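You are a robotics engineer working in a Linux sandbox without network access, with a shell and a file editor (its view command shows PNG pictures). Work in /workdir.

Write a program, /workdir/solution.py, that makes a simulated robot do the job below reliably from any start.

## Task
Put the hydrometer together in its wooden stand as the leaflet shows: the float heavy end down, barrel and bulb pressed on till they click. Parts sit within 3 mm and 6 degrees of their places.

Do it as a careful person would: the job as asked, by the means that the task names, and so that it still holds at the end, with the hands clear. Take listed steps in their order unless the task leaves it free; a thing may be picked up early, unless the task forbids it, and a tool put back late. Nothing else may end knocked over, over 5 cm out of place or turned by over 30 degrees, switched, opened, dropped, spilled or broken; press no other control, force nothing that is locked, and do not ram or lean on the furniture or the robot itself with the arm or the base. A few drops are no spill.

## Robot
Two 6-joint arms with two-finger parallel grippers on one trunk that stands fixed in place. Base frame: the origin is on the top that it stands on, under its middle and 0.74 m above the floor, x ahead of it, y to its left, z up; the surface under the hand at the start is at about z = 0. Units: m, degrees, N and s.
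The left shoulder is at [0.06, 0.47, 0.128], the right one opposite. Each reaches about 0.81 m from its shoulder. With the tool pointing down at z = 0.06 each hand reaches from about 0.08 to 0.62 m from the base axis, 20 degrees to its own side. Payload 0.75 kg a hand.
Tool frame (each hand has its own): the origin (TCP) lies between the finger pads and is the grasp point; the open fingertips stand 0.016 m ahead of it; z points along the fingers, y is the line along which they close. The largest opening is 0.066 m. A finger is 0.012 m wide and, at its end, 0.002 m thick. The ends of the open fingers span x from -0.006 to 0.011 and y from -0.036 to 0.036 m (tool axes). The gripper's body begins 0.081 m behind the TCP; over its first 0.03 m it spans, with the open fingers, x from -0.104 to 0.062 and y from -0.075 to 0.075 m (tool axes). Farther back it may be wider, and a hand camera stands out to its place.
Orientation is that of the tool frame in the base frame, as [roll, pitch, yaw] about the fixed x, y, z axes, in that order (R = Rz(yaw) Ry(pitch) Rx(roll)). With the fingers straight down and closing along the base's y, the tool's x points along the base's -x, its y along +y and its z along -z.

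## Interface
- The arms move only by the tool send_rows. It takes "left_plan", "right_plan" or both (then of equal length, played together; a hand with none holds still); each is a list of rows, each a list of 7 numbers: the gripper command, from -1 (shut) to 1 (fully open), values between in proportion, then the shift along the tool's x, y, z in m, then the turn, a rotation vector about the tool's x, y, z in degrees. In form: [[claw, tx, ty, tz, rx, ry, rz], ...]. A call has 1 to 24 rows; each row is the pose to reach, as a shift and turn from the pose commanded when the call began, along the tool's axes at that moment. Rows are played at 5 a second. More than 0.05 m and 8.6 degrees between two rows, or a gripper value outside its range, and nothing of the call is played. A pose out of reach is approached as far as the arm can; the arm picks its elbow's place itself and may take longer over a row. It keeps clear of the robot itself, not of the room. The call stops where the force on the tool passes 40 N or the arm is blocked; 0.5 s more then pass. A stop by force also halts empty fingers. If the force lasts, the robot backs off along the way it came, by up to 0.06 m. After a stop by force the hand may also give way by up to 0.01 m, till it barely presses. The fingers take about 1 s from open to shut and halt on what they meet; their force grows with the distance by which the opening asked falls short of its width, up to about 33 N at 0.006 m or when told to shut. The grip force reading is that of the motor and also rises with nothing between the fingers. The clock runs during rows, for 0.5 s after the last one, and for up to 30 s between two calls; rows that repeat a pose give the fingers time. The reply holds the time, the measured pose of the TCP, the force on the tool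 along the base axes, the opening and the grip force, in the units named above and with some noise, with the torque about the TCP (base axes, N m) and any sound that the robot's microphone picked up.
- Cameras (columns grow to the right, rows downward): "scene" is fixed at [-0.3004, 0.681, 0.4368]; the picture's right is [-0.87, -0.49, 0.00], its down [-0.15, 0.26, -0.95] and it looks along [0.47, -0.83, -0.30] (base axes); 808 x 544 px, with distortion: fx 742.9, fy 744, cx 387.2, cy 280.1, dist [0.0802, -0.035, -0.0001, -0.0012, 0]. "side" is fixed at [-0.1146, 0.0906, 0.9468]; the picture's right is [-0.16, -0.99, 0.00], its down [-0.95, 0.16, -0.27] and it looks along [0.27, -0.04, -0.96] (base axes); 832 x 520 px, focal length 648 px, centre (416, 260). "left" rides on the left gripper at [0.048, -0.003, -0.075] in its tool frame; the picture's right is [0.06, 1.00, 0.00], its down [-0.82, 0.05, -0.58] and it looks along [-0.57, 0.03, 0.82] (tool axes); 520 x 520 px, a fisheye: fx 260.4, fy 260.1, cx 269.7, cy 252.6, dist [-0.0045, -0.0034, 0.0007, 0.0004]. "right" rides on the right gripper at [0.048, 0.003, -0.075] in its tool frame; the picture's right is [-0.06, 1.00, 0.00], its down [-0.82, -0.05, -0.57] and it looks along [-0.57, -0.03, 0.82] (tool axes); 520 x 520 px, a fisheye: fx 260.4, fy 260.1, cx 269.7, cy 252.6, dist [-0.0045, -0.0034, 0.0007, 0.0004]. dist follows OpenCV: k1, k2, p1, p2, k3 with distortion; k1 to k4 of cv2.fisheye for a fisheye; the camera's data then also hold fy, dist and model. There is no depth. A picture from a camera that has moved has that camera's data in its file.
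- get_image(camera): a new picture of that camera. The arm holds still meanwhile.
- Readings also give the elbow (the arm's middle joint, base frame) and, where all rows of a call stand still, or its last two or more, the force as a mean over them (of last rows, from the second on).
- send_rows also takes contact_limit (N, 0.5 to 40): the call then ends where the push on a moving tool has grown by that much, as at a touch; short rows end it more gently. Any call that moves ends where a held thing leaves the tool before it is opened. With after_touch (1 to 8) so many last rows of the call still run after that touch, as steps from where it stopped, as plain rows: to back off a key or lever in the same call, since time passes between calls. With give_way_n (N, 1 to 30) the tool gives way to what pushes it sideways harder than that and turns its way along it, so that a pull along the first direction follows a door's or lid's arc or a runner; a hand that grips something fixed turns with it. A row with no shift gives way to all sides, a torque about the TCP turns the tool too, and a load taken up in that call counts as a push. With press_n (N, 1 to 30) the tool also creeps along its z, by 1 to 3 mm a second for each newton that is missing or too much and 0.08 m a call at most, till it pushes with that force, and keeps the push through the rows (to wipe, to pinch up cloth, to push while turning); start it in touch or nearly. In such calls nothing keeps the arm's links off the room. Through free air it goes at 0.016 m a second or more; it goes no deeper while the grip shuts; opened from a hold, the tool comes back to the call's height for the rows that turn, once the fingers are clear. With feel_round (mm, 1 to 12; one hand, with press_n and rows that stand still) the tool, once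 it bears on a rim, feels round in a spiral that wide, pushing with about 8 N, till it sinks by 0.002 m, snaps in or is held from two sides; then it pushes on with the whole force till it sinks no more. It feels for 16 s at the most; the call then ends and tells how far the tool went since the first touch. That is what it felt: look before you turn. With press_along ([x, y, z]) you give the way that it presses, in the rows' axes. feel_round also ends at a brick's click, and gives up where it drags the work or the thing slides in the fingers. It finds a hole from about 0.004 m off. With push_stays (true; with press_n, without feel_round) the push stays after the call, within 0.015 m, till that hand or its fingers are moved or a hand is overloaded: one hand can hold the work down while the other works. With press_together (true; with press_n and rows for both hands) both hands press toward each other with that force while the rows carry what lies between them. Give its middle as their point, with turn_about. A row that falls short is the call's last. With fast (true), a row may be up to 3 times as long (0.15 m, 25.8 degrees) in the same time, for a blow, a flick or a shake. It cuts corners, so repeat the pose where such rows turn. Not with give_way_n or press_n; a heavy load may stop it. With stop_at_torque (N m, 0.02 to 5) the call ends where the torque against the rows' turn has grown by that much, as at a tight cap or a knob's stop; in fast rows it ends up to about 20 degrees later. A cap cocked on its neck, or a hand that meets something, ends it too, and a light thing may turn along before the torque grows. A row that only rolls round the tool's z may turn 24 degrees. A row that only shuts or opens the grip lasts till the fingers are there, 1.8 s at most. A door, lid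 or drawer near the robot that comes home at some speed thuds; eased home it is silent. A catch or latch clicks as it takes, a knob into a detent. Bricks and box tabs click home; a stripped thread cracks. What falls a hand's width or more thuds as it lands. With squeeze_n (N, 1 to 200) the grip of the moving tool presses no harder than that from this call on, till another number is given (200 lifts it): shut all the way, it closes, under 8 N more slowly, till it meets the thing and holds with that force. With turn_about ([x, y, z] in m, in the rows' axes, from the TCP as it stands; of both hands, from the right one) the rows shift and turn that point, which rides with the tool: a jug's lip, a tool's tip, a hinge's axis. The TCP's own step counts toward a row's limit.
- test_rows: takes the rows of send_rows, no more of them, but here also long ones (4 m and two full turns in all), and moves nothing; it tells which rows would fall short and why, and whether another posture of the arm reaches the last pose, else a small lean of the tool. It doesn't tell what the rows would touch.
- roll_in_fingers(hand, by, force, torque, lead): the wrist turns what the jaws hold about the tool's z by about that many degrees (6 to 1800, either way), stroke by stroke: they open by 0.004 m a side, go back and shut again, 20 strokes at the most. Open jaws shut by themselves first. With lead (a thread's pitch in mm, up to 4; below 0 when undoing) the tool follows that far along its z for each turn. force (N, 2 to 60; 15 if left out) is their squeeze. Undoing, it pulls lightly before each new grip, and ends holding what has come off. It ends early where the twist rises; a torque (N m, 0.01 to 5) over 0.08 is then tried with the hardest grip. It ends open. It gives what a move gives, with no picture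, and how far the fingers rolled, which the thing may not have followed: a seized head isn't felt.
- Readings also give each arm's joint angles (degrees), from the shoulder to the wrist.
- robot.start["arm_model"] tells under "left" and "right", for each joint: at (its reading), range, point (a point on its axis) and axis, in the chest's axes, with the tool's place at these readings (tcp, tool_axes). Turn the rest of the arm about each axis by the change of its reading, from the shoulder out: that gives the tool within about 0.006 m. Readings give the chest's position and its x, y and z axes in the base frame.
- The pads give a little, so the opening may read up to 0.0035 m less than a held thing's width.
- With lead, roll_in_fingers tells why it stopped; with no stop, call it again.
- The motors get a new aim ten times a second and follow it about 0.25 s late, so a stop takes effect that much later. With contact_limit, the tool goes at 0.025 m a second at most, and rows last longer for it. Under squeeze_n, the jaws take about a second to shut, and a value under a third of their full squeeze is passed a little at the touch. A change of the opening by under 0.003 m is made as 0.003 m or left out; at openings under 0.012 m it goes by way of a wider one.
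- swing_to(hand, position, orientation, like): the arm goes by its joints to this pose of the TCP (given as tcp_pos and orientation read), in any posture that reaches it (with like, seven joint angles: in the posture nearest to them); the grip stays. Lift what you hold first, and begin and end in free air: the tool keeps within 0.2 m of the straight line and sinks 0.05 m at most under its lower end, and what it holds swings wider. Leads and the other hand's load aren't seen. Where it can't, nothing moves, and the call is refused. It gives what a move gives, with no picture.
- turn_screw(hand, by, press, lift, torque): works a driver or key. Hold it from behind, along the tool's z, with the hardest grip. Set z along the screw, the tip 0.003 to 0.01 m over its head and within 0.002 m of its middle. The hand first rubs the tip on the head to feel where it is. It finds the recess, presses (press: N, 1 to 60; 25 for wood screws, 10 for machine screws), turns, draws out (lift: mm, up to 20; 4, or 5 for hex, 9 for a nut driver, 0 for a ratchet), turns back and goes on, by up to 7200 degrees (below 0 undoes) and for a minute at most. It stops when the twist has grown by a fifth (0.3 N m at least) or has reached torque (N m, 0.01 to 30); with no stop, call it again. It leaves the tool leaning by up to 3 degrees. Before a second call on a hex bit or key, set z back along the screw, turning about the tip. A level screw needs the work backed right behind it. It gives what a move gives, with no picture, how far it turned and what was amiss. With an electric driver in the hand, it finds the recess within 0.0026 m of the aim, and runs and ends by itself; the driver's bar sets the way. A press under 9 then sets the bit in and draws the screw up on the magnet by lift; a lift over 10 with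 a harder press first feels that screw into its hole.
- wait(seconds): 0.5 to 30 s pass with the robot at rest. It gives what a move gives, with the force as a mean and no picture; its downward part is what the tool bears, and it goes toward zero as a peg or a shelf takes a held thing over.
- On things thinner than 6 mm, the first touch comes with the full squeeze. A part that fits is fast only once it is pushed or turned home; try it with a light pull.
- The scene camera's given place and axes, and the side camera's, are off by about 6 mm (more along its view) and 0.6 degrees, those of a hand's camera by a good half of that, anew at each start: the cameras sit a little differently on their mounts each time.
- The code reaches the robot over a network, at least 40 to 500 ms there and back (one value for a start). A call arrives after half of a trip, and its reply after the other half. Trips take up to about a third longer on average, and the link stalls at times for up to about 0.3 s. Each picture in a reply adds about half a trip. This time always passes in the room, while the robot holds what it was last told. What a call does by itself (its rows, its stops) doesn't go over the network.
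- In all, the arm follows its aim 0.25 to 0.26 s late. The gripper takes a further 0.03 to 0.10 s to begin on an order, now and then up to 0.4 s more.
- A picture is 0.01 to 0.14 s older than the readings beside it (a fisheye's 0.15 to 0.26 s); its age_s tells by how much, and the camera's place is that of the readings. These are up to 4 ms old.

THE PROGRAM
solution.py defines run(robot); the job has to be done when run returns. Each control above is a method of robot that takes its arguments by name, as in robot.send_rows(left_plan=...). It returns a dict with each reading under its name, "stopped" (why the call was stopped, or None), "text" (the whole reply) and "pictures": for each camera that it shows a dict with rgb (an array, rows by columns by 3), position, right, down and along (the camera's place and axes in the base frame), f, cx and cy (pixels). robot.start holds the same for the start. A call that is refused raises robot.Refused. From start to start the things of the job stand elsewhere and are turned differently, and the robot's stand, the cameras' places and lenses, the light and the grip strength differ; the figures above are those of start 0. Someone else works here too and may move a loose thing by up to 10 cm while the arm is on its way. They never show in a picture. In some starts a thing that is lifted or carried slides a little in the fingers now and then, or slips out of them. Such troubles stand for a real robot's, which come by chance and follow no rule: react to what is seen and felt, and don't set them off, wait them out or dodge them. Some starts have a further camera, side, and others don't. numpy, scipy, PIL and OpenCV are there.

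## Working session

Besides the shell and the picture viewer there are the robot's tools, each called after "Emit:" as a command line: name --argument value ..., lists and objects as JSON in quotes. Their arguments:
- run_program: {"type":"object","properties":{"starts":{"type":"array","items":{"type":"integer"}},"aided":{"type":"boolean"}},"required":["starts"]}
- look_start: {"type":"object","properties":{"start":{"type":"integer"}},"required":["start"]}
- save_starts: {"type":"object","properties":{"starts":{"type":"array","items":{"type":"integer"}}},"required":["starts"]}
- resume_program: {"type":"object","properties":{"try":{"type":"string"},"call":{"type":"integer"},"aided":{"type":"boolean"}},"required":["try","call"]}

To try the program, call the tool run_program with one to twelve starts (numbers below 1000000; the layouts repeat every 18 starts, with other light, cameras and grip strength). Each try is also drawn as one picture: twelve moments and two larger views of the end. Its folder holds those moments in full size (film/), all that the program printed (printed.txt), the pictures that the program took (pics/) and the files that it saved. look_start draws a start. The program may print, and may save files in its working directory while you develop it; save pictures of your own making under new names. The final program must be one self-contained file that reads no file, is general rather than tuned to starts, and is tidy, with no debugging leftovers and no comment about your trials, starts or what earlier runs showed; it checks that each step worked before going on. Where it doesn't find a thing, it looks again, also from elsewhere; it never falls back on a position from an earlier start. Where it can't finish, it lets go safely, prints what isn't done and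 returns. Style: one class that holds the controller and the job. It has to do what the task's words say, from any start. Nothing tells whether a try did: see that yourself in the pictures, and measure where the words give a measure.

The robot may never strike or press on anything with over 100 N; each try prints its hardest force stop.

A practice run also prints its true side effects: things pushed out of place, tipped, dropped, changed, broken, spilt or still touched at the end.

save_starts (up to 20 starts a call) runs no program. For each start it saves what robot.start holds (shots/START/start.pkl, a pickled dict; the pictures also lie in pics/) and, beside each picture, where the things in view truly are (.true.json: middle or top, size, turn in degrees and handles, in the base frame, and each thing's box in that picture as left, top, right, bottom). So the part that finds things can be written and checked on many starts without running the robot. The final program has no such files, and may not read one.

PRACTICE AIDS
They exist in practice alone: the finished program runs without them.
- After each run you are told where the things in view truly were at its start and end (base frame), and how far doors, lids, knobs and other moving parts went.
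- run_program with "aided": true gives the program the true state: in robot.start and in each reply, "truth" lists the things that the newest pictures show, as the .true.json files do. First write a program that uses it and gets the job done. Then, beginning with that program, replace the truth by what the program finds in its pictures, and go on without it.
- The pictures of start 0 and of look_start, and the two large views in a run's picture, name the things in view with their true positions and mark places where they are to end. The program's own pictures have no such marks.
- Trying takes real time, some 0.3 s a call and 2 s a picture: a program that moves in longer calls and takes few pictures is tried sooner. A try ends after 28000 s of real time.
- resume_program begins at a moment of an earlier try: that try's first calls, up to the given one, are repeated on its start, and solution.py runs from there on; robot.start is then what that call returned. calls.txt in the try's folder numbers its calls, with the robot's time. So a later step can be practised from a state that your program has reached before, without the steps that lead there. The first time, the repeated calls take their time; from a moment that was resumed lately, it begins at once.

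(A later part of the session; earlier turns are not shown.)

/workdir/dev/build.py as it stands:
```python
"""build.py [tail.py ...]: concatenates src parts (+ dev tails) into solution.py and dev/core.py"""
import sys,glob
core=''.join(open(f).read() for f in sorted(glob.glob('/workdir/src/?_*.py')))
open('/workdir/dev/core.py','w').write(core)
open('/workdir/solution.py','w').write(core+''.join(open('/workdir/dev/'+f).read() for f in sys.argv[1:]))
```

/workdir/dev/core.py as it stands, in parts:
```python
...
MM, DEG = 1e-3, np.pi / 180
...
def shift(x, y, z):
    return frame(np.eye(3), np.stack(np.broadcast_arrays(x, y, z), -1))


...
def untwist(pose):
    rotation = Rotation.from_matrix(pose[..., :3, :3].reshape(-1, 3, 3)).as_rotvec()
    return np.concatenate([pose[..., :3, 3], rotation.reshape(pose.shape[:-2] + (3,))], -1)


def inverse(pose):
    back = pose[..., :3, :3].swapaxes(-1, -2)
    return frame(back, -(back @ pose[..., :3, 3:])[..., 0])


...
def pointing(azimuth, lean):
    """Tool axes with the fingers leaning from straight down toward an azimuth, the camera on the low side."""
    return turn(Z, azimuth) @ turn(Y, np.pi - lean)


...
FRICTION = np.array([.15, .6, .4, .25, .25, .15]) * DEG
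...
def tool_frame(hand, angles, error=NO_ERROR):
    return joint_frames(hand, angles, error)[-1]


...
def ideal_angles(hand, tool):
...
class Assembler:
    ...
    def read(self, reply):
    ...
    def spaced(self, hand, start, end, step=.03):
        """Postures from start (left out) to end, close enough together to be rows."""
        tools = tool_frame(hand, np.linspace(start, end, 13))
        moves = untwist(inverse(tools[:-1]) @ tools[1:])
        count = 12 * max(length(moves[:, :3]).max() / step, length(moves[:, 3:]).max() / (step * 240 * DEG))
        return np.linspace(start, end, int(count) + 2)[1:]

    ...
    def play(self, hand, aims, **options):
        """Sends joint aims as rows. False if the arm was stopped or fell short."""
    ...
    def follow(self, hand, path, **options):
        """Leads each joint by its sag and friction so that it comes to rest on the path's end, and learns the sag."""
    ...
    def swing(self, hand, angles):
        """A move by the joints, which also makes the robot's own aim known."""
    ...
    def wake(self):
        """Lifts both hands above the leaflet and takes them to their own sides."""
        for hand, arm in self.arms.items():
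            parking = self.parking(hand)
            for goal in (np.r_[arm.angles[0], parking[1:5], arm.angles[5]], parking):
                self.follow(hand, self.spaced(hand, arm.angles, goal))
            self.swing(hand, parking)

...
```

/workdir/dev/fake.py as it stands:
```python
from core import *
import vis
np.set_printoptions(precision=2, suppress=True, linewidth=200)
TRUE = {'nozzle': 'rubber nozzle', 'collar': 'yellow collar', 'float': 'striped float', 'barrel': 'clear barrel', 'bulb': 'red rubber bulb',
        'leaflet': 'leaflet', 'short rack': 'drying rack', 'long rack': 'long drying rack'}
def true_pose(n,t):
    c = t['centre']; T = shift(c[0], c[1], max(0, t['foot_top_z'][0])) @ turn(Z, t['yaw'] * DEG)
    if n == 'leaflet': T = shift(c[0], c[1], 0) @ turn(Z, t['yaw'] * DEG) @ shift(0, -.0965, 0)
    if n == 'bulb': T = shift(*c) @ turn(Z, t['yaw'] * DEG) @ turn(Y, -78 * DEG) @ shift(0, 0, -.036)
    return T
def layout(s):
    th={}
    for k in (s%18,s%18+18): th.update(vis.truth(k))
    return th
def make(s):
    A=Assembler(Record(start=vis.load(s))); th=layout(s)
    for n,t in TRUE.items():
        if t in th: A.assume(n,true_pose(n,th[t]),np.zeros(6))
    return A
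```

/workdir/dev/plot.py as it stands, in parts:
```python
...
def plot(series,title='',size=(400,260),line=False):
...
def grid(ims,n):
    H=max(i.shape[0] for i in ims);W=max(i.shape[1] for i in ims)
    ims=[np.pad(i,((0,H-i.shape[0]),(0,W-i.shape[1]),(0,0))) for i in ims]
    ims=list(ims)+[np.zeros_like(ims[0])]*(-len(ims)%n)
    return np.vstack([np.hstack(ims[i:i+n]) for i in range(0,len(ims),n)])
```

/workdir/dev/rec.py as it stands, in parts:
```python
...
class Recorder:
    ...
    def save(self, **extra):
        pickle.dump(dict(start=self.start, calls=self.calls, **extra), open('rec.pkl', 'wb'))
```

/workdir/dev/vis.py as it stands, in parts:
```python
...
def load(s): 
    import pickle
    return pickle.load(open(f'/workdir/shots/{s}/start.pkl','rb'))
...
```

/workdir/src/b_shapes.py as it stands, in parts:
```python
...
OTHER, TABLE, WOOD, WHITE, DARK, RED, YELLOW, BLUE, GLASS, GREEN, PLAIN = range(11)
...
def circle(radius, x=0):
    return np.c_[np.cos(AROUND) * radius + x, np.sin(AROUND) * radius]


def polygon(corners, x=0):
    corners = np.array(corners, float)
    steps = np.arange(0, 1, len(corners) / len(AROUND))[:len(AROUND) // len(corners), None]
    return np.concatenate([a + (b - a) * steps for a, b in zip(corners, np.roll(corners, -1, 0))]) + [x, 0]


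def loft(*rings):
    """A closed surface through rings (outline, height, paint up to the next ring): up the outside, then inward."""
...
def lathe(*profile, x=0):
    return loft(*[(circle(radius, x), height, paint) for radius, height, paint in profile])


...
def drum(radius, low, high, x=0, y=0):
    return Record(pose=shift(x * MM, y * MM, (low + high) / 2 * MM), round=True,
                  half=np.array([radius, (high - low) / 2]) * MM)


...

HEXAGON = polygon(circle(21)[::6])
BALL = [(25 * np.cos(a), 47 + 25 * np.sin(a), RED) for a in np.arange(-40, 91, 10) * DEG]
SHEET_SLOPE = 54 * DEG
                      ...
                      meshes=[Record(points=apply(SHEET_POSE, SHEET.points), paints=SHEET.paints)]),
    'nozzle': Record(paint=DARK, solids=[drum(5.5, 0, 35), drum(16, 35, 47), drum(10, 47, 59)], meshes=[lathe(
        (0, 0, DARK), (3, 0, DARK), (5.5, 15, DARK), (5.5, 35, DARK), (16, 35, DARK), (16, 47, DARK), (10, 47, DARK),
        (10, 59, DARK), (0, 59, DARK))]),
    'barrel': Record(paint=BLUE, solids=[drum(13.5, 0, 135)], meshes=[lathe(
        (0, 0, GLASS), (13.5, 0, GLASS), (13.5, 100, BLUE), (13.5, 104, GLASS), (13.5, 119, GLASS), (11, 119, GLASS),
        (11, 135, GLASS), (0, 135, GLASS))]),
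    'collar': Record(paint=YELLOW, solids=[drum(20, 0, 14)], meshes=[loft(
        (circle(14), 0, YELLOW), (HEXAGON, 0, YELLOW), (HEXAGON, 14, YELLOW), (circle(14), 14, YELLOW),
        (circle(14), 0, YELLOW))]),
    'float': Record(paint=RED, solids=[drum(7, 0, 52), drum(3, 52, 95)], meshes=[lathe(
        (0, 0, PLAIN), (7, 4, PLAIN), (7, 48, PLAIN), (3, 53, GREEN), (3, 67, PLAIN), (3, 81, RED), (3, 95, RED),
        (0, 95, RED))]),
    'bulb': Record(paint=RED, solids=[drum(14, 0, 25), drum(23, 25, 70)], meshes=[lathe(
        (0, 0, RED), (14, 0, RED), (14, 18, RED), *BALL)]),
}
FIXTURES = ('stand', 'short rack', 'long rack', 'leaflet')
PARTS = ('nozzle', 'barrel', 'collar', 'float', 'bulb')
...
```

View /workdir/start0/pics/000_scene.png

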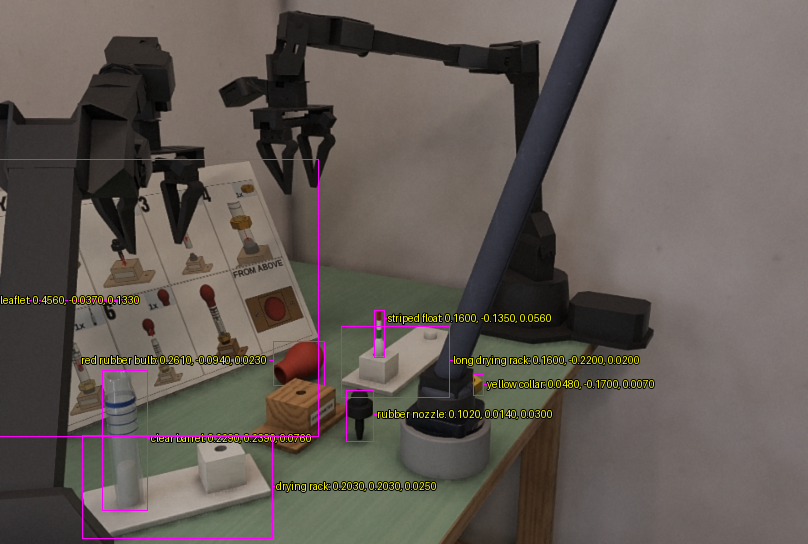

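View /workdir/start0/pics/000_side.png

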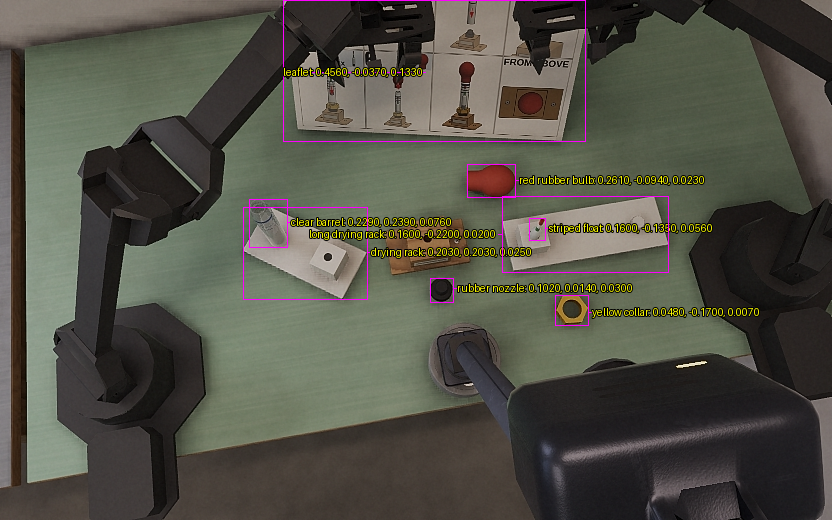

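```bash
cd /workdir; python - <<'E'
import re
s=open('src/b_shapes.py').read()
a=s.index("    'nozzle': Record("); b=s.index("FIXTURES = ")
s=s[:a]+'''    'nozzle': Record(paint=DARK, solids=[drum(5.5, 0, 35), drum(16, 35, 47), drum(10, 47, 59)], meshes=[lathe(
        (0, 0, DARK), (2.5, 0, DARK), (5.45, 14.5, DARK), (5.45, 35, DARK), (16, 35, DARK), (16, 47, DARK),
        (10, 47, DARK), (10, 56.3, DARK), (8, 59, DARK), (0, 59, DARK))]),
    'barrel': Record(paint=BLUE, solids=[drum(13.5, 0, 135)], meshes=[lathe(
        (0, 0, GLASS), (13.3, 0, GLASS), *LINES, (13.5, 108.7, BLUE), (13.5, 113.5, GLASS), (13.3, 116, GLASS),
        (11.3, 120.5, GLASS), (11.3, 135, GLASS), (0, 135, GLASS))]),
    'collar': Record(paint=YELLOW, solids=[drum(22, 0, 14)], meshes=[loft(
        (circle(14.2), 0, YELLOW), (HEXAGON, 0, YELLOW), (HEXAGON, 14, YELLOW), (circle(14.2), 14, YELLOW),
        (circle(14.2), 0, YELLOW))]),
    'float': Record(paint=RED, solids=[drum(7, 0, 54), drum(3, 54, 95)], meshes=[lathe(
        (0, 0, PLAIN), (7, 4, PLAIN), (7, 50, PLAIN), (2.9, 56.5, GREEN), (2.9, 69.3, PLAIN), (2.9, 82.3, RED),
        (2.9, 95, PLAIN), (0, 95, PLAIN))]),
    'bulb': Record(paint=RED, solids=[drum(15.5, 0, 25), drum(23, 25, 70)], meshes=[lathe(
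        (0, 0, RED), (15.4, 0, RED), (15.5, 16, RED), (16.5, 20, RED), (19.5, 25, RED), (22.3, 31, RED), *BALL)]),
}
'''+s[b:]
s=s.replace("HEXAGON = polygon(circle(21)[::6])","HEXAGON = polygon(circle(23.1)[::6])\nLINES = [ring for z in (81, 91, 101) for ring in ((13.4, z - .6, BLUE), (13.4, z + .6, GLASS))]")
s=s.replace("BALL = [(25 * np.cos(a), 47 + 25 * np.sin(a), RED) for a in np.arange(-40, 91, 10) * DEG]","BALL = [(25 * np.cos(a), 45 + 27 * np.sin(a), RED) for a in np.arange(-20, 91, 10) * DEG]")
open('src/b_shapes.py','w').write(s)
E
cat > dev/settle.py <<'E'


def run(robot):
    R = Recorder(robot); A = Assembler(R); log = []
    try:
        A.wake(); h = 'left'; arm = A.arms[h]
        q0 = ideal_angles(h, shift(.18, .04, .2) @ pointing(-75 * DEG, 30 * DEG))
        A.follow(h, A.spaced(h, arm.angles, q0)); A.swing(h, q0)
        def go(tag, aims):
            A.play(h, np.array(aims)); log.append((tag, R.time, arm.aim.copy(), arm.angles.copy(), arm.force.copy()))
        for sg in (1, -1):
            go('A', np.linspace(arm.aim, q0 + sg * 2 * DEG, 5)[1:])
            for i in range(10): go('A', [arm.aim])
        for sg, n in ((1, 25), (-1, 30)):
            for i in range(n): go('B', [arm.aim + sg * .1 * DEG])
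        for k in range(10):
            q = q0 + A.random.normal(size=6) * 1.5 * DEG
            go('C0', np.linspace(arm.aim, q, 4)[1:])
            go('C1', [q + FRICTION * a for a in (2.4, 2.4, -2.1, -2.1, 1.8, 1.8, -1.55, -1.55, 1.35, 1.35, -1.2, -1.2, 1.05, 1.05, -.9, -.9, .7, -.5, .3, 0)])
            go('C2', [q])
        for k in range(10):
            q = q0 + A.random.normal(size=6) * 1.5 * DEG
            go('D0', np.linspace(arm.aim, q - 2 * DEG, 4)[1:])
            go('D1', np.r_[np.linspace(arm.aim, q, 5)[1:], [q] * 3])
            go('D2', [q])
    except Exception: traceback.print_exc()
    pickle.dump(log, open('log.pkl', 'wb')); R.save()
E
python dev/build.py rec.py settle.py
```

```text
(no output)
```

Emit:
run_program --starts '[0]' --aided true

```text
start 0: the program ran to its end; ended at 204 s after 145 calls; force stops 0; side effects: none; picture: runs/013_start0/film.png
truly, at the start (base frame, m): rubber nozzle middle [0.102, 0.014, 0.03], turned 128.0 degrees; yellow collar middle [0.048, -0.17, 0.007], turned 114.0 degrees; striped float middle [0.16, -0.135, 0.056], turned -90.0 degrees; clear barrel middle [0.229, 0.239, 0.076], turned -126.0 degrees; red rubber bulb middle [0.261, -0.094, 0.023], turned 74.0 degrees; leaflet middle [0.456, -0.037, 0.133], turned -103.0 degrees; drying rack middle [0.203, 0.203, 0.025], turned -126.0 degrees; long drying rack middle [0.16, -0.22, 0.02], turned -90.0 degrees
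truly, at the end (base frame, m): rubber nozzle middle [0.102, 0.014, 0.03], turned 128.0 degrees; yellow collar middle [0.048, -0.17, 0.007], turned 114.0 degrees; striped float middle [0.16, -0.135, 0.056], turned -90.0 degrees; clear barrel middle [0.229, 0.239, 0.076], turned -126.0 degrees; red rubber bulb middle [0.261, -0.094, 0.023], turned 74.0 degrees; drying rack middle [0.203, 0.203, 0.025], turned -126.0 degrees; leaflet middle [0.456, -0.037, 0.133], turned -103.0 degrees; long drying rack middle [0.16, -0.22, 0.02], turned -90.0 degrees
  !! call 92 t 108.7 None [('left hand out of reach, approached as far as the arm can', "row 3 (row 3: the arm would meet the robot's body; short by 0.009 m and 1.0 degrees)")]
  !! call 93 t 109.7 None [('left hand out of reach, approached as far as the arm can', "row 1 (row 1: the arm would meet the robot's body; short by 0.005 m and 1.0 degrees)")]
  !! call 94 t 110.6 None [('left hand out of reach, approached as far as the arm can', "row 1 (row 1: the arm would meet the robot's body; short by 0.023 m and 3.0 degrees)")]
  !! call 116 t 161.6 None [('left hand out of reach, approached as far as the arm can', "row 3 (row 3: the arm would meet the robot's body; short by 0.007 m and 1.0 degrees)")]
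  !! call 128 t 180.0 None [('left hand out of reach, approached as far as the arm can', "row 3 (row 3: the arm would meet the robot's body; short by 0.02 m and 4.0 degrees)")]
  !! call 140 t 197.9 None [('left hand out of reach, approached as far as the arm can', "row 2 (row 2: the arm would meet the robot's body; short by 0.016 m and 2.0 degrees)")]
  !! call 141 t 198.8 None [('left hand out of reach, approached as far as the arm can', "row 1 (row 1: the arm would meet the robot's body; short by 0.006 m and 1.0 degrees)")]
  !! call 142 t 199.7 None [('left hand out of reach, approached as far as the arm can', "row 1 (row 1: the arm would meet the robot's body; short by 0.025 m and 5.0 degrees)")]
```

```bash
cd /workdir/dev; cat > an1.py <<'E'
from fake import *; import pickle; from plot import *
L=pickle.load(open('/workdir/runs/013_start0/log.pkl','rb'))
ims=[]
for tag in 'AB':
    S=[l for l in L if l[0]==tag]; t=[l[1] for l in S]; aim=np.array([l[2] for l in S])/DEG; q=np.array([l[3] for l in S])/DEG
    for j in range(6):
        ims.append(plot([(t,aim[:,j]-q[:,j])] if tag=='A' else [(t,aim[:,j]),(t,q[:,j])],tag+str(j),line=True))
cv2.imwrite('/workdir/v/a.png',grid(ims,3))
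for l in L:
    if l[0][0] in 'CD': print(l[0],l[1],(l[2]-l[3])/DEG,l[4])
E
python an1.py
```

```text
C0 94.2 [ 0.04 -0.29 -0.21  0.08  0.37  0.18] [ 0.2 -0.3  2.1]
C1 99.0 [ 0.16 -0.93 -0.32 -0.47 -0.2   0.56] [ 0.8  0.6 -1. ]
C2 100.0 [ 0.17 -0.92 -0.31 -0.51 -0.31  0.58] [-0.1 -2.6 -0.2]
C0 101.5 [ 0.06 -0.41 -0.61 -0.1  -0.15 -0.11] [-1.3  5.5 -1.7]
C1 106.2 [ 0.1  -0.81 -0.48 -0.19 -0.12  0.35] [-0.5 -0.9  0.7]
C2 107.2 [ 0.1  -0.82 -0.47 -0.15 -0.08  0.33] [-0.3 -2.1  0.2]
C0 108.7 [0. 0. 0. 0. 0. 0.] [ 1.3 -4.3 -0.9]
C1 109.7 [0. 0. 0. 0. 0. 0.] [ 1.7 -5.2 -0.7]
C2 110.6 [0. 0. 0. 0. 0. 0.] [ 2.2 -4.4 -0.5]
C0 111.9 [ 0.18  0.2   0.17  0.03 -0.03 -0.17] [ 1.7 -5.6  1. ]
C1 116.7 [-0.    0.42  0.25 -0.03  0.   -0.54] [ 1.4 -1.5  0. ]
C2 117.7 [-0.    0.42  0.25 -0.03  0.   -0.54] [ 1.3 -0.5  0.4]
C0 119.0 [ 0.13 -0.2  -0.06  0.02 -0.01 -0.45] [-0.2 -0.9 -3.5]
C1 123.8 [ 0.06  0.56  0.09 -0.27  0.09 -0.06] [ 0.1  1.9 -2.5]
C2 124.8 [ 0.06  0.56  0.1  -0.27  0.08 -0.06] [-0.1  1.6 -2.2]
C0 126.2 [ 0.07  0.06  0.56 -0.25  0.18  0.08] [ 1.6 -5.9  1.2]
C1 131.0 [ 0.24  0.69  0.08 -0.35 -0.07  0.22] [-0.9  1.1 -1.2]
C2 131.9 [ 0.24  0.7   0.09 -0.35 -0.08  0.22] [-0.8  1.1 -2. ]
C0 133.3 [ 0.42  0.86  0.56 -0.36 -0.38  0.61] [ 0.  -2.1  2.5]
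C1 138.1 [-0.01  0.6   0.19  0.16  0.02 -0.61] [-1.1  2.7 -1.1]
C2 139.1 [-0.01  0.59  0.22  0.16 -0.03 -0.62] [-0.4  2.2 -1.3]
C0 140.4 [-0.02  1.24 -0.15  0.14  0.11 -0.58] [-2.4  5.7 -2.9]
C1 145.2 [-0.02  0.34  0.01  0.09  0.13 -0.42] [ 1.8 -5.5 -0.2]
C2 146.1 [-0.02  0.36 -0.    0.09  0.12 -0.42] [ 1.1 -3.5  0.1]
C0 147.5 [ 0.19  1.18  0.12 -0.21 -0.33 -0.33] [-1.1  3.2  0.8]
C1 152.3 [-0.    0.47  0.14  0.28  0.   -0.41] [ 0.9 -2.8 -0.9]
C2 153.2 [-0.    0.48  0.15  0.28 -0.   -0.41] [ 0.2 -3.9  0.3]
C0 154.6 [-0.05  0.17  0.1   0.17 -0.29 -0.51] [ 1.3 -7.2  1.3]
C1 159.3 [ 0.11  0.61 -0.03 -0.3   0.15 -0.3 ] [-0.8 -0.5 -1.6]
C2 160.3 [ 0.1   0.63 -0.04 -0.26  0.15 -0.33] [-0.1 -0.9 -1.3]
D0 161.6 [0. 0. 0. 0. 0. 0.] [ 0.8 -4.  -1.1]
D1 163.8 [ 0.42  1.29  0.1  -0.01  0.46  0.23] [ 0.1 -0.6  1.6]
D2 164.7 [ 0.42  1.28  0.07 -0.01  0.48  0.22] [ 0.1 -1.3  1.6]
D0 166.2 [ 0.21  1.11 -0.35 -0.06 -0.32  0.13] [-3.1  4.5 -1.1]
D1 168.4 [0.42 1.36 0.07 0.36 0.46 0.18] [-0.1  0.2  1.8]
D2 169.4 [0.43 1.36 0.03 0.37 0.48 0.19] [-0.1 -0.8  1.8]
D0 170.9 [ 0.18 -0.14 -0.1  -0.06 -0.16  0.21] [ 1.3 -3.8 -0.6]
D1 173.1 [0.38 1.19 0.22 0.12 0.23 0.45] [0.6 0.6 2.1]
D2 174.1 [0.37 1.17 0.22 0.12 0.19 0.45] [ 0.2 -0.5  1.8]
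D0 175.5 [ 0.28  1.03 -0.32 -0.31 -0.37  0.49] [-1.8  6.3 -1.9]
D1 177.7 [0.43 1.04 0.51 0.03 0.07 0.56] [0.4 0.1 1.9]
D2 178.6 [0.43 1.03 0.49 0.03 0.04 0.56] [-0.9  0.   1.5]
D0 180.0 [0. 0. 0. 0. 0. 0.] [ 0.3 -2.2 -2.7]
D1 182.2 [ 0.18  0.42  0.58 -0.07  0.06 -0.03] [ 1.5 -2.2 -0.3]
D2 183.1 [ 0.17  0.45  0.56 -0.06  0.06 -0.11] [ 0.5 -1.3 -1.5]
D0 184.6 [ 0.16  0.02 -0.13 -0.43 -0.1  -0.25] [ 0.9 -1.6 -2.7]
D1 186.7 [ 0.31  1.32  0.5  -0.09 -0.07 -0.13] [-0.2  2.4 -0.6]
D2 187.7 [ 0.31  1.31  0.49 -0.09 -0.06 -0.13] [-0.7  1.7 -0.3]
D0 189.1 [ 0.07 -0.08  0.01 -0.53 -0.23 -0.08] [ 0.  -1.  -2.4]
D1 191.3 [ 0.32  1.49  0.39  0.11  0.33 -0.1 ] [-1.3 -0.3  1.5]
D2 192.2 [ 0.32  1.47  0.36  0.11  0.35 -0.1 ] [-0.6  1.3  0.8]
D0 193.6 [ 0.28  0.08  0.86 -0.51 -0.55  0.13] [ 2.  -7.8  2. ]
D1 195.8 [ 0.11  1.34  0.7   0.33  0.22 -0.36] [0.4 0.3 1.1]
D2 196.7 [ 0.12  1.36  0.63  0.34  0.26 -0.36] [-0.4 -0.1  1.2]
D0 197.9 [0. 0. 0. 0. 0. 0.] [-1.6  4.4 -1.7]
D1 198.8 [0. 0. 0. 0. 0. 0.] [-0.9  4.4 -1.3]
D2 199.7 [0. 0. 0. 0. 0. 0.] [-1.   2.6 -1. ]
D0 201.1 [-0.03 -0.34  0.3   0.55  0.07 -0.36] [-0.1  1.  -2.4]
D1 203.2 [-0.06  0.25  0.67  0.7   0.35 -0.55] [-0.2 -0.5  1.1]
D2 204.2 [-0.07  0.24  0.65  0.69  0.28 -0.55] [0.5 1.  1.7]
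```

View /workdir/v/a.png

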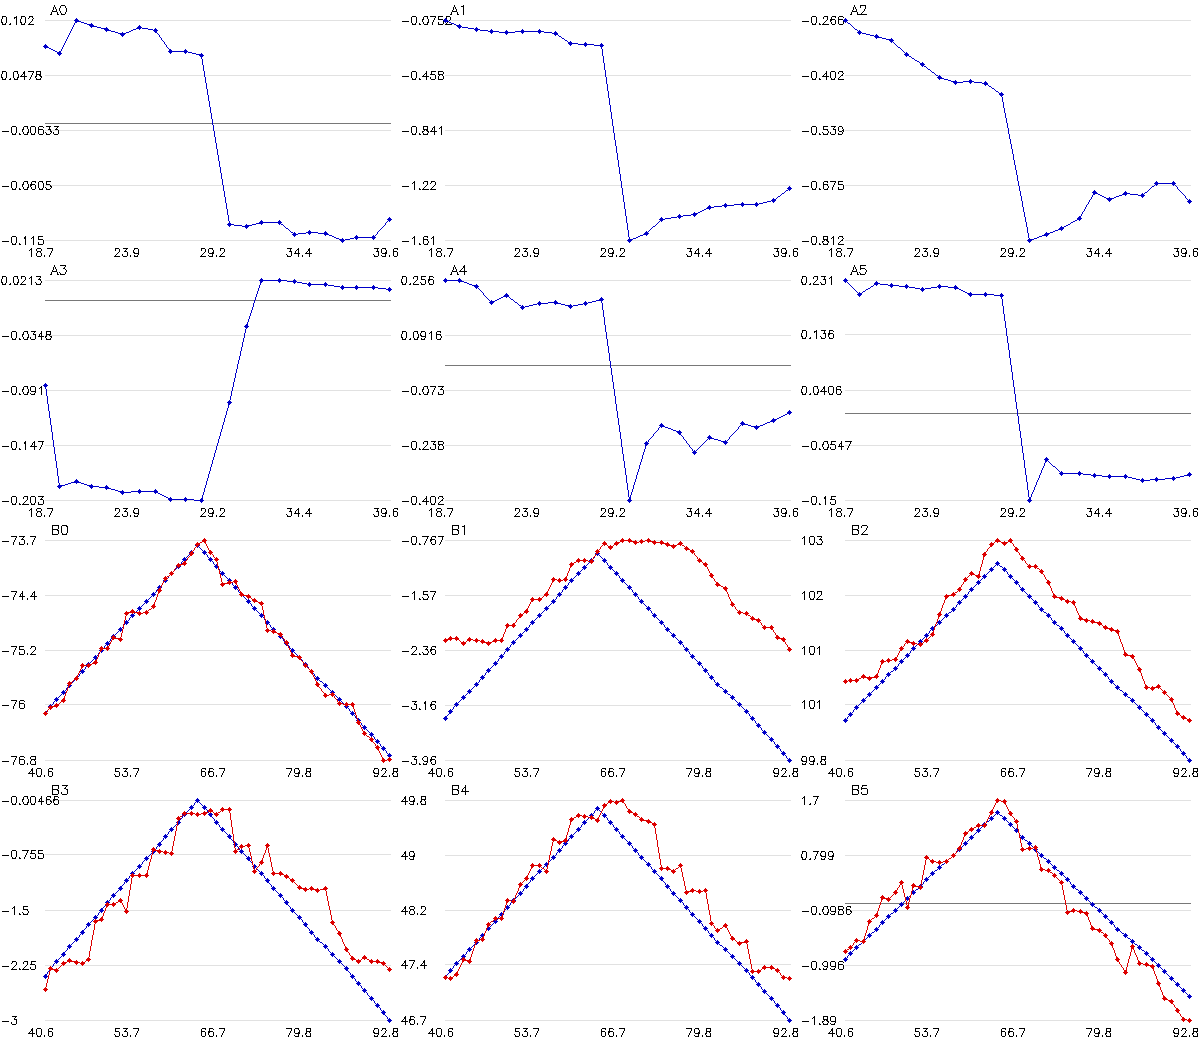

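```bash
cd /workdir/dev; cat > an2.py <<'E'
from fake import *; import pickle; from plot import *
L=pickle.load(open('/workdir/runs/013_start0/log.pkl','rb'))
C=pickle.load(open('/workdir/runs/013_start0/rec.pkl','rb'))['calls']
T={r['time']:r for n,k,r in C}
for l in L:
    if l[0] in 'AB':
        r=T[l[1]]; e=untwist(inverse(tool_frame('left',l[2]))@tool_frame('left',l[3]))
        print(l[0],l[1],l[2]/DEG,r['left_joint angles'],e[:3]*1000,e[3:]/DEG,r['left_contact_force'])
print(C[20][2]['text'])
E
python an2.py
```

```text
A 18.7 [-72.24   0.54 104.29   1.5   51.17   2.99] [72.3, 0.6, 0.0, 104.5, -1.6, 50.9, -2.8] [ 1.06 -0.46  1.61] [-0.03  0.08 -0.1 ] [-0.3, -0.7, 2.2]
A 19.6 [-72.24   0.54 104.29   1.5   51.17   2.99] [72.3, 0.7, 0.0, 104.6, -1.7, 50.9, -2.8] [ 1.4  -0.16  2.06] [-0.1   0.17 -0.01] [-0.5, -1.3, 2.3]
A 20.6 [-72.24   0.54 104.29   1.5   51.17   2.99] [72.3, 0.7, 0.0, 104.6, -1.7, 51.0, -2.8] [ 1.56 -0.44  2.25] [-0.08  0.21 -0.01] [-0.2, 0.8, 2.0]
A 21.5 [-72.24   0.54 104.29   1.5   51.17   2.99] [72.3, 0.7, 0.0, 104.6, -1.7, 51.0, -2.8] [ 1.83 -0.4   2.37] [-0.09  0.28 -0.  ] [-0.3, 0.6, 0.9]
A 22.4 [-72.24   0.54 104.29   1.5   51.17   2.99] [72.3, 0.7, 0.0, 104.6, -1.7, 51.0, -2.8] [ 2.02 -0.39  2.59] [-0.09  0.31 -0.  ] [0.6, 0.7, 1.9]
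A 23.4 [-72.24   0.54 104.29   1.5   51.17   2.99] [72.3, 0.7, 0.0, 104.7, -1.7, 51.0, -2.8] [ 2.3  -0.35  2.63] [-0.09  0.36 -0.  ] [0.3, 0.9, 1.3]
A 24.4 [-72.24   0.54 104.29   1.5   51.17   2.99] [72.3, 0.7, 0.0, 104.7, -1.7, 51.0, -2.8] [ 2.46 -0.43  2.75] [-0.08  0.38  0.  ] [0.1, 0.8, 1.1]
A 25.4 [-72.24   0.54 104.29   1.5   51.17   2.99] [72.3, 0.8, 0.0, 104.7, -1.7, 51.0, -2.8] [ 2.59 -0.41  2.92] [-0.08  0.41  0.  ] [0.2, 1.1, 0.8]
A 26.3 [-72.24   0.54 104.29   1.5   51.17   2.99] [72.3, 0.8, 0.0, 104.7, -1.7, 51.0, -2.8] [ 2.78 -0.26  3.39] [-0.09  0.48  0.  ] [-0.4, 0.7, 1.0]
A 27.2 [-72.24   0.54 104.29   1.5   51.17   2.99] [72.3, 0.8, 0.0, 104.7, -1.7, 51.0, -2.8] [ 2.82 -0.26  3.48] [-0.09  0.49  0.  ] [-0.8, 1.0, 0.8]
A 28.2 [-72.24   0.54 104.29   1.5   51.17   2.99] [72.3, 0.8, 0.0, 104.7, -1.7, 51.0, -2.8] [ 2.96 -0.25  3.61] [-0.09  0.51 -0.  ] [0.9, 1.1, 1.3]
A 29.9 [-76.24  -3.46 100.29  -2.5   47.17  -1.01] [76.1, -1.9, 0.0, 101.1, 2.4, 47.6, 0.9] [12.45  2.09 14.86] [-0.25  2.81  0.06] [0.8, -2.7, -3.0]
A 30.9 [-76.24  -3.46 100.29  -2.5   47.17  -1.01] [76.1, -1.9, 0.0, 101.1, 2.5, 47.4, 0.9] [11.62  1.87 14.52] [-0.19  2.59 -0.06] [1.0, -3.0, -1.1]
A 31.8 [-76.24  -3.46 100.29  -2.5   47.17  -1.01] [76.1, -2.0, 0.0, 101.1, 2.5, 47.4, 0.9] [10.97  1.66 13.74] [-0.15  2.42 -0.06] [2.1, -3.4, -2.0]
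A 32.9 [-76.24  -3.46 100.29  -2.5   47.17  -1.01] [76.1, -2.0, 0.0, 101.1, 2.5, 47.4, 0.9] [10.81  1.65 13.51] [-0.15  2.4  -0.06] [1.3, -3.4, -1.4]
A 33.8 [-76.24  -3.46 100.29  -2.5   47.17  -1.01] [76.1, -2.0, 0.0, 101.0, 2.5, 47.4, 0.9] [10.49  1.71 13.14] [-0.15  2.37 -0.06] [0.9, -2.8, -0.9]
A 34.7 [-76.24  -3.46 100.29  -2.5   47.17  -1.01] [76.1, -2.1, 0.0, 101.0, 2.5, 47.4, 0.9] [10.3   1.69 12.86] [-0.15  2.3  -0.06] [0.9, -3.7, -1.6]
A 35.7 [-76.24  -3.46 100.29  -2.5   47.17  -1.01] [76.1, -2.1, 0.0, 101.0, 2.5, 47.4, 0.9] [10.2   1.68 12.71] [-0.15  2.29 -0.06] [0.9, -3.3, -1.0]
A 36.7 [-76.24  -3.46 100.29  -2.5   47.17  -1.01] [76.1, -2.1, 0.0, 101.0, 2.5, 47.4, 0.9] [10.01  1.74 12.68] [-0.15  2.23 -0.05] [0.3, -3.6, -1.2]
A 37.6 [-76.24  -3.46 100.29  -2.5   47.17  -1.01] [76.1, -2.1, 0.0, 101.0, 2.5, 47.4, 0.9] [ 9.84  1.71 12.58] [-0.15  2.21 -0.05] [0.6, -3.6, -1.0]
A 38.6 [-76.24  -3.46 100.29  -2.5   47.17  -1.01] [76.1, -2.1, 0.0, 101.0, 2.5, 47.3, 0.9] [ 9.68  1.69 12.38] [-0.15  2.16 -0.05] [0.6, -3.2, -0.3]
A 39.6 [-76.24  -3.46 100.29  -2.5   47.17  -1.01] [76.1, -2.2, 0.0, 101.0, 2.5, 47.3, 0.9] [ 9.61  1.54 11.91] [-0.14  2.09 -0.04] [-0.2, -3.5, -1.2]
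B 40.6 [-76.14  -3.36 100.39  -2.4   47.27  -0.91] [76.1, -2.2, 0.0, 101.0, 2.6, 47.3, 0.8] [ 7.92  0.19 10.68] [ 0.06  1.73 -0.05] [1.2, -4.4, -0.6]
B 41.5 [-76.04  -3.26 100.49  -2.3   47.37  -0.81] [76.0, -2.2, 0.0, 101.0, 2.3, 47.3, 0.7] [6.62 0.49 9.82] [-0.06  1.45  0.06] [0.6, -0.6, -1.7]
B 42.4 [-75.94  -3.16 100.59  -2.2   47.47  -0.71] [76.0, -2.2, 0.0, 101.0, 2.3, 47.3, 0.6] [ 5.47 -0.55  8.73] [0.09 1.22 0.05] [1.0, -5.1, 2.5]
B 43.4 [-75.84  -3.06 100.69  -2.1   47.57  -0.61] [76.0, -2.2, 0.0, 101.1, 2.2, 47.5, 0.6] [ 5.03 -0.94  7.35] [ 0.13  1.12 -0.03] [0.4, -2.7, 1.5]
B 44.3 [-75.74  -2.96 100.79  -2.    47.67  -0.51] [75.7, -2.2, 0.0, 101.1, 2.2, 47.5, 0.3] [ 3.5  -0.07  6.5 ] [0.1  0.83 0.05] [-0.2, -2.4, 1.4]
B 45.3 [-75.64  -2.86 100.89  -1.9   47.77  -0.41] [75.6, -2.2, 0.0, 101.1, 2.2, 47.8, 0.1] [ 3.34 -0.63  5.4 ] [0.21 0.85 0.  ] [-0.9, 0.1, 0.5]
B 46.2 [-75.54  -2.76 100.99  -1.8   47.87  -0.31] [75.5, -2.2, 0.0, 101.3, 2.2, 47.8, -0.1] [ 3.54 -0.22  4.98] [0.25 0.76 0.04] [0.8, -2.8, 1.7]
B 47.2 [-75.44  -2.66 101.09  -1.7   47.97  -0.21] [75.5, -2.2, 0.0, 101.3, 2.2, 48.0, -0.1] [ 2.98 -1.2   3.82] [ 0.35  0.67 -0.03] [-1.0, 1.3, -0.5]
B 48.2 [-75.34  -2.56 101.19  -1.6   48.07  -0.11] [75.4, -2.2, 0.0, 101.3, 1.7, 48.1, -0.2] [ 2.04 -0.66  2.96] [0.08 0.5  0.31] [0.6, 1.5, -0.5]
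B 49.1 [-75.24  -2.46 101.29  -1.5   48.17  -0.01] [75.2, -2.2, 0.0, 101.5, 1.6, 48.1, -0.4] [ 1.92 -0.11  2.57] [0.08 0.38 0.24] [1.0, -0.5, 3.4]
B 50.1 [-75.14  -2.36 101.39  -1.4   48.27   0.09] [75.2, -2.0, 0.0, 101.5, 1.4, 48.4, 0.0] [ 2.8  -0.59  3.37] [ 0.05  0.65 -0.11] [0.8, 0.8, -0.1]
B 51.0 [-75.04  -2.26 101.49  -1.3   48.37   0.19] [75.1, -2.0, 0.0, 101.6, 1.4, 48.4, -0.3] [ 1.22 -0.46  2.19] [0.1  0.31 0.05] [-0.3, -1.0, 2.3]
B 52.0 [-74.94  -2.16 101.59  -1.2   48.47   0.29] [75.1, -1.9, 0.0, 101.6, 1.4, 48.6, -0.3] [ 1.04 -1.55  2.03] [ 0.2   0.38 -0.02] [0.5, 0.8, 0.3]
B 52.9 [-74.84  -2.06 101.69  -1.1   48.57   0.39] [74.7, -1.8, 0.0, 101.7, 1.5, 48.7, -0.8] [ 0.58 -0.13  1.61] [ 0.25  0.28 -0.02] [-0.4, -0.1, 1.7]
B 53.9 [-74.74  -1.96 101.79  -1.    48.67   0.49] [74.7, -1.6, 0.0, 101.7, 1.0, 48.9, -0.7] [1.03 0.34 2.13] [-0.    0.44  0.14] [0.0, 1.0, 2.1]
B 54.9 [-74.64  -1.86 101.89  -0.9   48.77   0.59] [74.7, -1.6, 0.0, 102.0, 1.0, 48.9, -0.7] [ 1.8  -0.88  2.19] [0.14 0.44 0.06] [0.7, -0.3, 3.0]
B 56.0 [-74.54  -1.76 101.99  -0.8   48.87   0.69] [74.7, -1.6, 0.0, 102.3, 1.0, 48.8, -0.7] [ 2.29 -1.84  2.66] [ 0.26  0.4  -0.02] [-0.2, 0.4, 2.8]
B 57.0 [-74.44  -1.66 102.09  -0.7   48.97   0.79] [74.6, -1.3, 0.0, 102.3, 0.7, 49.2, -0.8] [ 3.35 -1.29  3.27] [0.08 0.8  0.16] [-1.0, 2.3, -0.3]
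B 57.9 [-74.34  -1.56 102.19  -0.6   49.07   0.89] [74.4, -1.3, 0.0, 102.4, 0.7, 49.2, -0.9] [ 2.37 -0.64  2.27] [ 0.11  0.52 -0.01] [0.0, 1.0, 0.9]
B 58.9 [-74.24  -1.46 102.29  -0.5   49.17   0.99] [74.2, -1.3, 0.0, 102.5, 0.7, 49.2, -1.1] [ 2.2  -0.37  1.85] [ 0.16  0.41 -0.02] [0.2, -0.4, 2.8]
B 59.8 [-74.14  -1.36 102.39  -0.4   49.27   1.09] [74.2, -1.1, 0.0, 102.6, 0.7, 49.5, -1.2] [ 3.13 -0.96  2.65] [ 0.27  0.71 -0.09] [-1.0, 3.3, 0.2]
B 60.8 [-74.04  -1.26 102.49  -0.3   49.37   1.19] [74.0, -1.1, 0.0, 102.6, 0.2, 49.6, -1.3] [1.97 0.21 1.88] [-0.04  0.51  0.12] [0.1, 0.8, 1.2]
B 61.7 [-73.94  -1.16 102.59  -0.2   49.47   1.29] [74.0, -1.1, 0.0, 102.9, 0.2, 49.6, -1.3] [ 2.86 -0.45  2.01] [0.03 0.52 0.05] [0.2, -0.9, 3.0]
B 62.8 [-73.84  -1.06 102.69  -0.1   49.57   1.39] [73.9, -1.1, 0.0, 103.1, 0.2, 49.5, -1.5] [ 2.57 -0.4   1.43] [0.08 0.35 0.06] [-0.3, -0.8, 2.4]
B 63.7 [-73.74  -0.96 102.79  -0.    49.67   1.49] [73.7, -0.9, 0.0, 103.1, 0.2, 49.5, -1.7] [ 1.92 -0.46  1.6 ] [0.15 0.21 0.07] [0.1, 0.3, 1.6]
B 64.7 [-73.84  -1.06 102.69  -0.1   49.57   1.39] [73.7, -0.8, 0.0, 103.1, 0.2, 49.7, -1.7] [3.99 1.03 3.37] [-0.    0.79  0.07] [-0.9, 4.1, -1.7]
B 65.6 [-73.94  -1.16 102.59  -0.2   49.47   1.29] [73.8, -0.8, 0.0, 103.1, 0.1, 49.8, -1.5] [5.68 0.74 4.25] [-0.06  1.14  0.14] [-0.7, 1.5, 0.2]
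B 66.6 [-74.04  -1.26 102.49  -0.3   49.37   1.19] [74.0, -0.8, 0.0, 103.0, 0.2, 49.8, -1.4] [6.08 0.92 5.19] [-0.1   1.33  0.14] [-0.2, 4.0, -3.0]
B 67.5 [-74.14  -1.36 102.39  -0.4   49.27   1.09] [74.3, -0.8, 0.0, 102.9, 0.1, 49.8, -0.9] [ 6.75 -0.57  6.12] [-0.1   1.58  0.11] [-0.1, 2.3, -1.6]
B 68.5 [-74.24  -1.46 102.29  -0.5   49.17   0.99] [74.3, -0.8, 0.0, 102.8, 0.1, 49.7, -0.9] [6.77 0.62 6.81] [-0.24  1.61  0.18] [-0.7, 3.8, -1.0]
B 69.4 [-74.34  -1.56 102.19  -0.6   49.07   0.89] [74.3, -0.8, 0.0, 102.7, 0.7, 49.6, -0.9] [7.87 0.32 7.69] [ 0.05  1.83 -0.11] [-1.4, 3.0, -1.8]
B 70.4 [-74.44  -1.66 102.09  -0.7   48.97   0.79] [74.4, -0.8, 0.0, 102.7, 0.6, 49.5, -0.6] [8.39 0.13 8.54] [-0.03  1.98 -0.19] [0.9, 3.2, -2.2]
B 71.4 [-74.54  -1.76 101.99  -0.8   48.87   0.69] [74.5, -0.8, 0.0, 102.5, 0.6, 49.5, -0.6] [8.54 1.07 9.15] [-0.16  2.1  -0.1 ] [0.2, 1.4, -2.7]
B 72.3 [-74.64  -1.86 101.89  -0.9   48.77   0.59] [74.5, -0.8, 0.0, 102.3, 1.0, 49.5, -0.5] [8.27 0.79 9.23] [ 0.    2.13 -0.3 ] [-0.2, 2.0, -1.4]
B 73.3 [-74.74  -1.96 101.79  -1.    48.67   0.49] [74.6, -0.8, 0.0, 102.3, 0.8, 48.8, -0.4] [ 7.24  1.88 10.32] [-0.2   1.77 -0.21] [0.5, -1.8, -0.7]
B 74.2 [-74.84  -2.06 101.69  -1.1   48.57   0.39] [75.0, -0.8, 0.0, 102.2, 0.6, 48.8, 0.1] [ 8.23  0.48 10.97] [-0.31  2.   -0.13] [-0.5, 0.6, -2.7]
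B 75.2 [-74.94  -2.16 101.59  -1.2   48.47   0.29] [75.0, -0.8, 0.0, 102.2, 1.0, 48.8, 0.1] [ 9.23  0.47 11.83] [-0.15  2.21 -0.25] [0.2, -2.6, -0.7]
B 76.2 [-75.04  -2.26 101.49  -1.3   48.37   0.19] [75.0, -0.8, 0.0, 102.0, 1.0, 48.9, 0.1] [ 9.38  1.28 12.28] [-0.26  2.39 -0.16] [0.4, -0.1, -4.0]
B 77.1 [-75.14  -2.36 101.39  -1.4   48.27   0.09] [75.1, -0.9, 0.0, 101.9, 1.0, 48.5, 0.1] [ 9.    1.35 12.81] [-0.3   2.21 -0.06] [0.9, -3.8, -1.2]
B 78.1 [-75.24  -2.46 101.29  -1.5   48.17  -0.01] [75.3, -0.9, 0.0, 101.9, 1.1, 48.5, 0.4] [10.29  0.91 13.55] [-0.3   2.48 -0.1 ] [1.0, -1.3, -3.3]
B 79.1 [-75.34  -2.56 101.19  -1.6   48.07  -0.11] [75.3, -1.0, 0.0, 101.9, 1.2, 48.5, 0.4] [10.89  1.52 13.5 ] [-0.35  2.58 -0.09] [0.7, -1.6, -2.3]
B 80.0 [-75.44  -2.66 101.09  -1.7   47.97  -0.21] [75.4, -1.1, 0.0, 101.8, 1.2, 48.5, 0.5] [11.79  1.68 13.94] [-0.41  2.78 -0.02] [0.0, -1.5, -2.0]
B 80.9 [-75.54  -2.76 100.99  -1.8   47.87  -0.31] [75.6, -1.3, 0.0, 101.8, 1.2, 48.0, 0.6] [10.82  2.14 13.87] [-0.5   2.43  0.01] [0.6, -2.1, -2.2]
B 81.9 [-75.64  -2.86 100.89  -1.9   47.77  -0.41] [75.7, -1.4, 0.0, 101.8, 1.2, 48.0, 0.9] [11.28  1.65 13.9 ] [-0.52  2.47 -0.01] [-0.1, -0.6, -3.8]
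B 83.0 [-75.74  -2.96 100.79  -2.    47.67  -0.51] [75.9, -1.5, 0.0, 101.4, 1.2, 48.0, 1.1] [10.27  1.51 13.28] [-0.58  2.43  0.01] [0.5, -2.3, -3.5]
B 84.1 [-75.84  -3.06 100.69  -2.1   47.57  -0.61] [75.9, -1.7, 0.0, 101.4, 1.7, 47.9, 0.7] [10.01  1.53 12.58] [-0.37  2.28  0.17] [0.9, -3.8, -1.9]
B 85.2 [-75.94  -3.16 100.59  -2.2   47.47  -0.71] [76.0, -1.8, 0.0, 101.1, 1.8, 47.8, 1.0] [ 9.39  1.15 12.05] [-0.32  2.19  0.  ] [0.7, -0.9, -1.4]
B 86.2 [-76.04  -3.26 100.49  -2.3   47.37  -0.81] [76.0, -1.8, 0.0, 100.9, 2.0, 47.8, 1.0] [ 8.93  1.48 12.07] [-0.28  2.24 -0.07] [0.6, 0.7, -3.0]
B 87.1 [-76.14  -3.36 100.39  -2.4   47.27  -0.91] [76.0, -1.9, 0.0, 100.9, 2.1, 47.4, 1.0] [ 8.49  2.38 12.6 ] [-0.33  2.02 -0.12] [1.2, -6.0, 0.6]
B 88.1 [-76.24  -3.46 100.29  -2.5   47.17  -1.01] [76.3, -1.9, 0.0, 100.9, 2.2, 47.4, 1.3] [10.11  1.45 13.62] [-0.31  2.33 -0.14] [1.3, -2.5, -2.4]
B 89.0 [-76.34  -3.56 100.19  -2.6   47.07  -1.11] [76.4, -2.0, 0.0, 100.8, 2.1, 47.4, 1.5] [10.72  1.46 13.62] [-0.4   2.48 -0.12] [0.3, -2.9, -1.0]
B 90.0 [-76.44  -3.66 100.09  -2.7   46.97  -1.21] [76.5, -2.0, 0.0, 100.7, 2.2, 47.4, 1.6] [11.37  1.68 14.3 ] [-0.45  2.67 -0.05] [1.1, -1.0, -2.5]
B 90.9 [-76.54  -3.76  99.99  -2.8   46.87  -1.31] [76.6, -2.1, 0.0, 100.5, 2.2, 47.4, 1.7] [10.74  1.87 13.67] [-0.52  2.59 -0.01] [-0.1, -0.6, -3.2]
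B 91.8 [-76.64  -3.86  99.89  -2.9   46.77  -1.41] [76.8, -2.2, 0.0, 100.4, 2.2, 47.3, 1.9] [11.22  1.51 14.25] [-0.54  2.68  0.05] [1.2, -1.8, -2.0]
B 92.8 [-76.74  -3.96  99.79  -3.    46.67  -1.51] [76.8, -2.3, 0.0, 100.4, 2.3, 47.3, 1.9] [11.76  2.45 14.1 ] [-0.62  2.77  0.07] [0.9, -1.4, -2.1]
time: 30.9
left_tcp_pos: [0.163, 0.026, 0.2152]
left_orientation: [-176.5, 33.3, 107.0]
left_contact_force: [1.0, -3.0, -1.1]
left_mean force: [0.1, -3.05, -1.84]
left_ft_torque: [0.18, -0.02, -0.02]
left_width: 0.066
left_finger_force: 0.1
left_joint angles: [76.1, -1.9, 0.0, 101.1, 2.5, 47.4, 0.9]
left_elbow: [0.072, 0.422, 0.43]
right_tcp_pos: [0.33, -0.4305, 0.2964]
right_orientation: [-180.0, -0.8, 180.0]
right_contact_force: [0.1, 0.0, 1.1]
right_mean force: [-0.14, -0.25, 0.25]
right_ft_torque: [0.02, 0.02, 0.03]
right_width: 0.066
right_finger_force: 0.1
right_joint angles: [8.3, -14.5, 0.0, 92.5, 0.1, 102.9, 8.2]
right_elbow: [0.0428, -0.4728, 0.433]
left joints allow a turn about the tool's z of: [170.0, -170.0]
chest position: [-0.0001, 0.0, 0.1279]
chest axes: [[1.0, 0.0, 0.0], [0.0, 1.0, 0.0], [0.0, 0.0, 1.0]]
```

```bash
cd /workdir; cat > dev/settle.py <<'E'


def run(robot):
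    R = Recorder(robot); A = Assembler(R); log = []
    try:
        A.wake(); h = 'left'; arm = A.arms[h]
        q0 = ideal_angles(h, shift(.22, .08, .2) @ pointing(-65 * DEG, 30 * DEG))
        A.follow(h, A.spaced(h, arm.angles, q0)); A.swing(h, q0)
        def go(tag, aims):
            A.play(h, np.array(aims)); log.append((tag, R.time, arm.aim.copy(), arm.angles.copy(), arm.force.copy()))
        go('0', [q0 - 1 * DEG, q0 - 2 * DEG, q0 - 1 * DEG, q0, q0])
        for i in range(15): go('E', [arm.aim + .003 * DEG])
        for i in range(15): go('F', [arm.aim + a * DEG for a in (-1, -2, -2, -1, 0, 0)])
        for i in range(15):
            go('g', [arm.aim + a * DEG for a in (-1, -2)]); go('G', [arm.aim + a * DEG for a in (1, 2, 2)])
        for i in range(30): go('H', [arm.aim + .03 * DEG])
        for i in range(30): go('I', [ideal_angles(h, shift(0, 0, -.001) @ tool_frame(h, arm.aim))])
        print(robot.test_rows(left_plan=[[1, .0123, .00456, .00789, 1.234, 0, 0]])['text'])
    except Exception: traceback.print_exc()
    pickle.dump(log, open('log.pkl', 'wb')); R.save()
E
python dev/build.py rec.py settle.py
```

```text
(no output)
```

Emit:
run_program --starts '[0]' --aided true

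```text
start 0: the program ran to its end; ended at 158 s after 130 calls; force stops 0; side effects: none; picture: runs/014_start0/film.png
truly, at the start (base frame, m): rubber nozzle middle [0.102, 0.014, 0.03], turned 128.0 degrees; yellow collar middle [0.048, -0.17, 0.007], turned 114.0 degrees; striped float middle [0.16, -0.135, 0.056], turned -90.0 degrees; clear barrel middle [0.229, 0.239, 0.076], turned -126.0 degrees; red rubber bulb middle [0.261, -0.094, 0.023], turned 74.0 degrees; leaflet middle [0.456, -0.037, 0.133], turned -103.0 degrees; drying rack middle [0.203, 0.203, 0.025], turned -126.0 degrees; long drying rack middle [0.16, -0.22, 0.02], turned -90.0 degrees
truly, at the end (base frame, m): rubber nozzle middle [0.102, 0.014, 0.03], turned 128.0 degrees; yellow collar middle [0.048, -0.17, 0.007], turned 114.0 degrees; striped float middle [0.16, -0.135, 0.056], turned -90.0 degrees; clear barrel middle [0.229, 0.239, 0.076], turned -126.0 degrees; red rubber bulb middle [0.261, -0.094, 0.023], turned 74.0 degrees; drying rack middle [0.203, 0.203, 0.025], turned -126.0 degrees; leaflet middle [0.456, -0.037, 0.133], turned -103.0 degrees; long drying rack middle [0.16, -0.22, 0.02], turned -90.0 degrees
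every row is in reach
```

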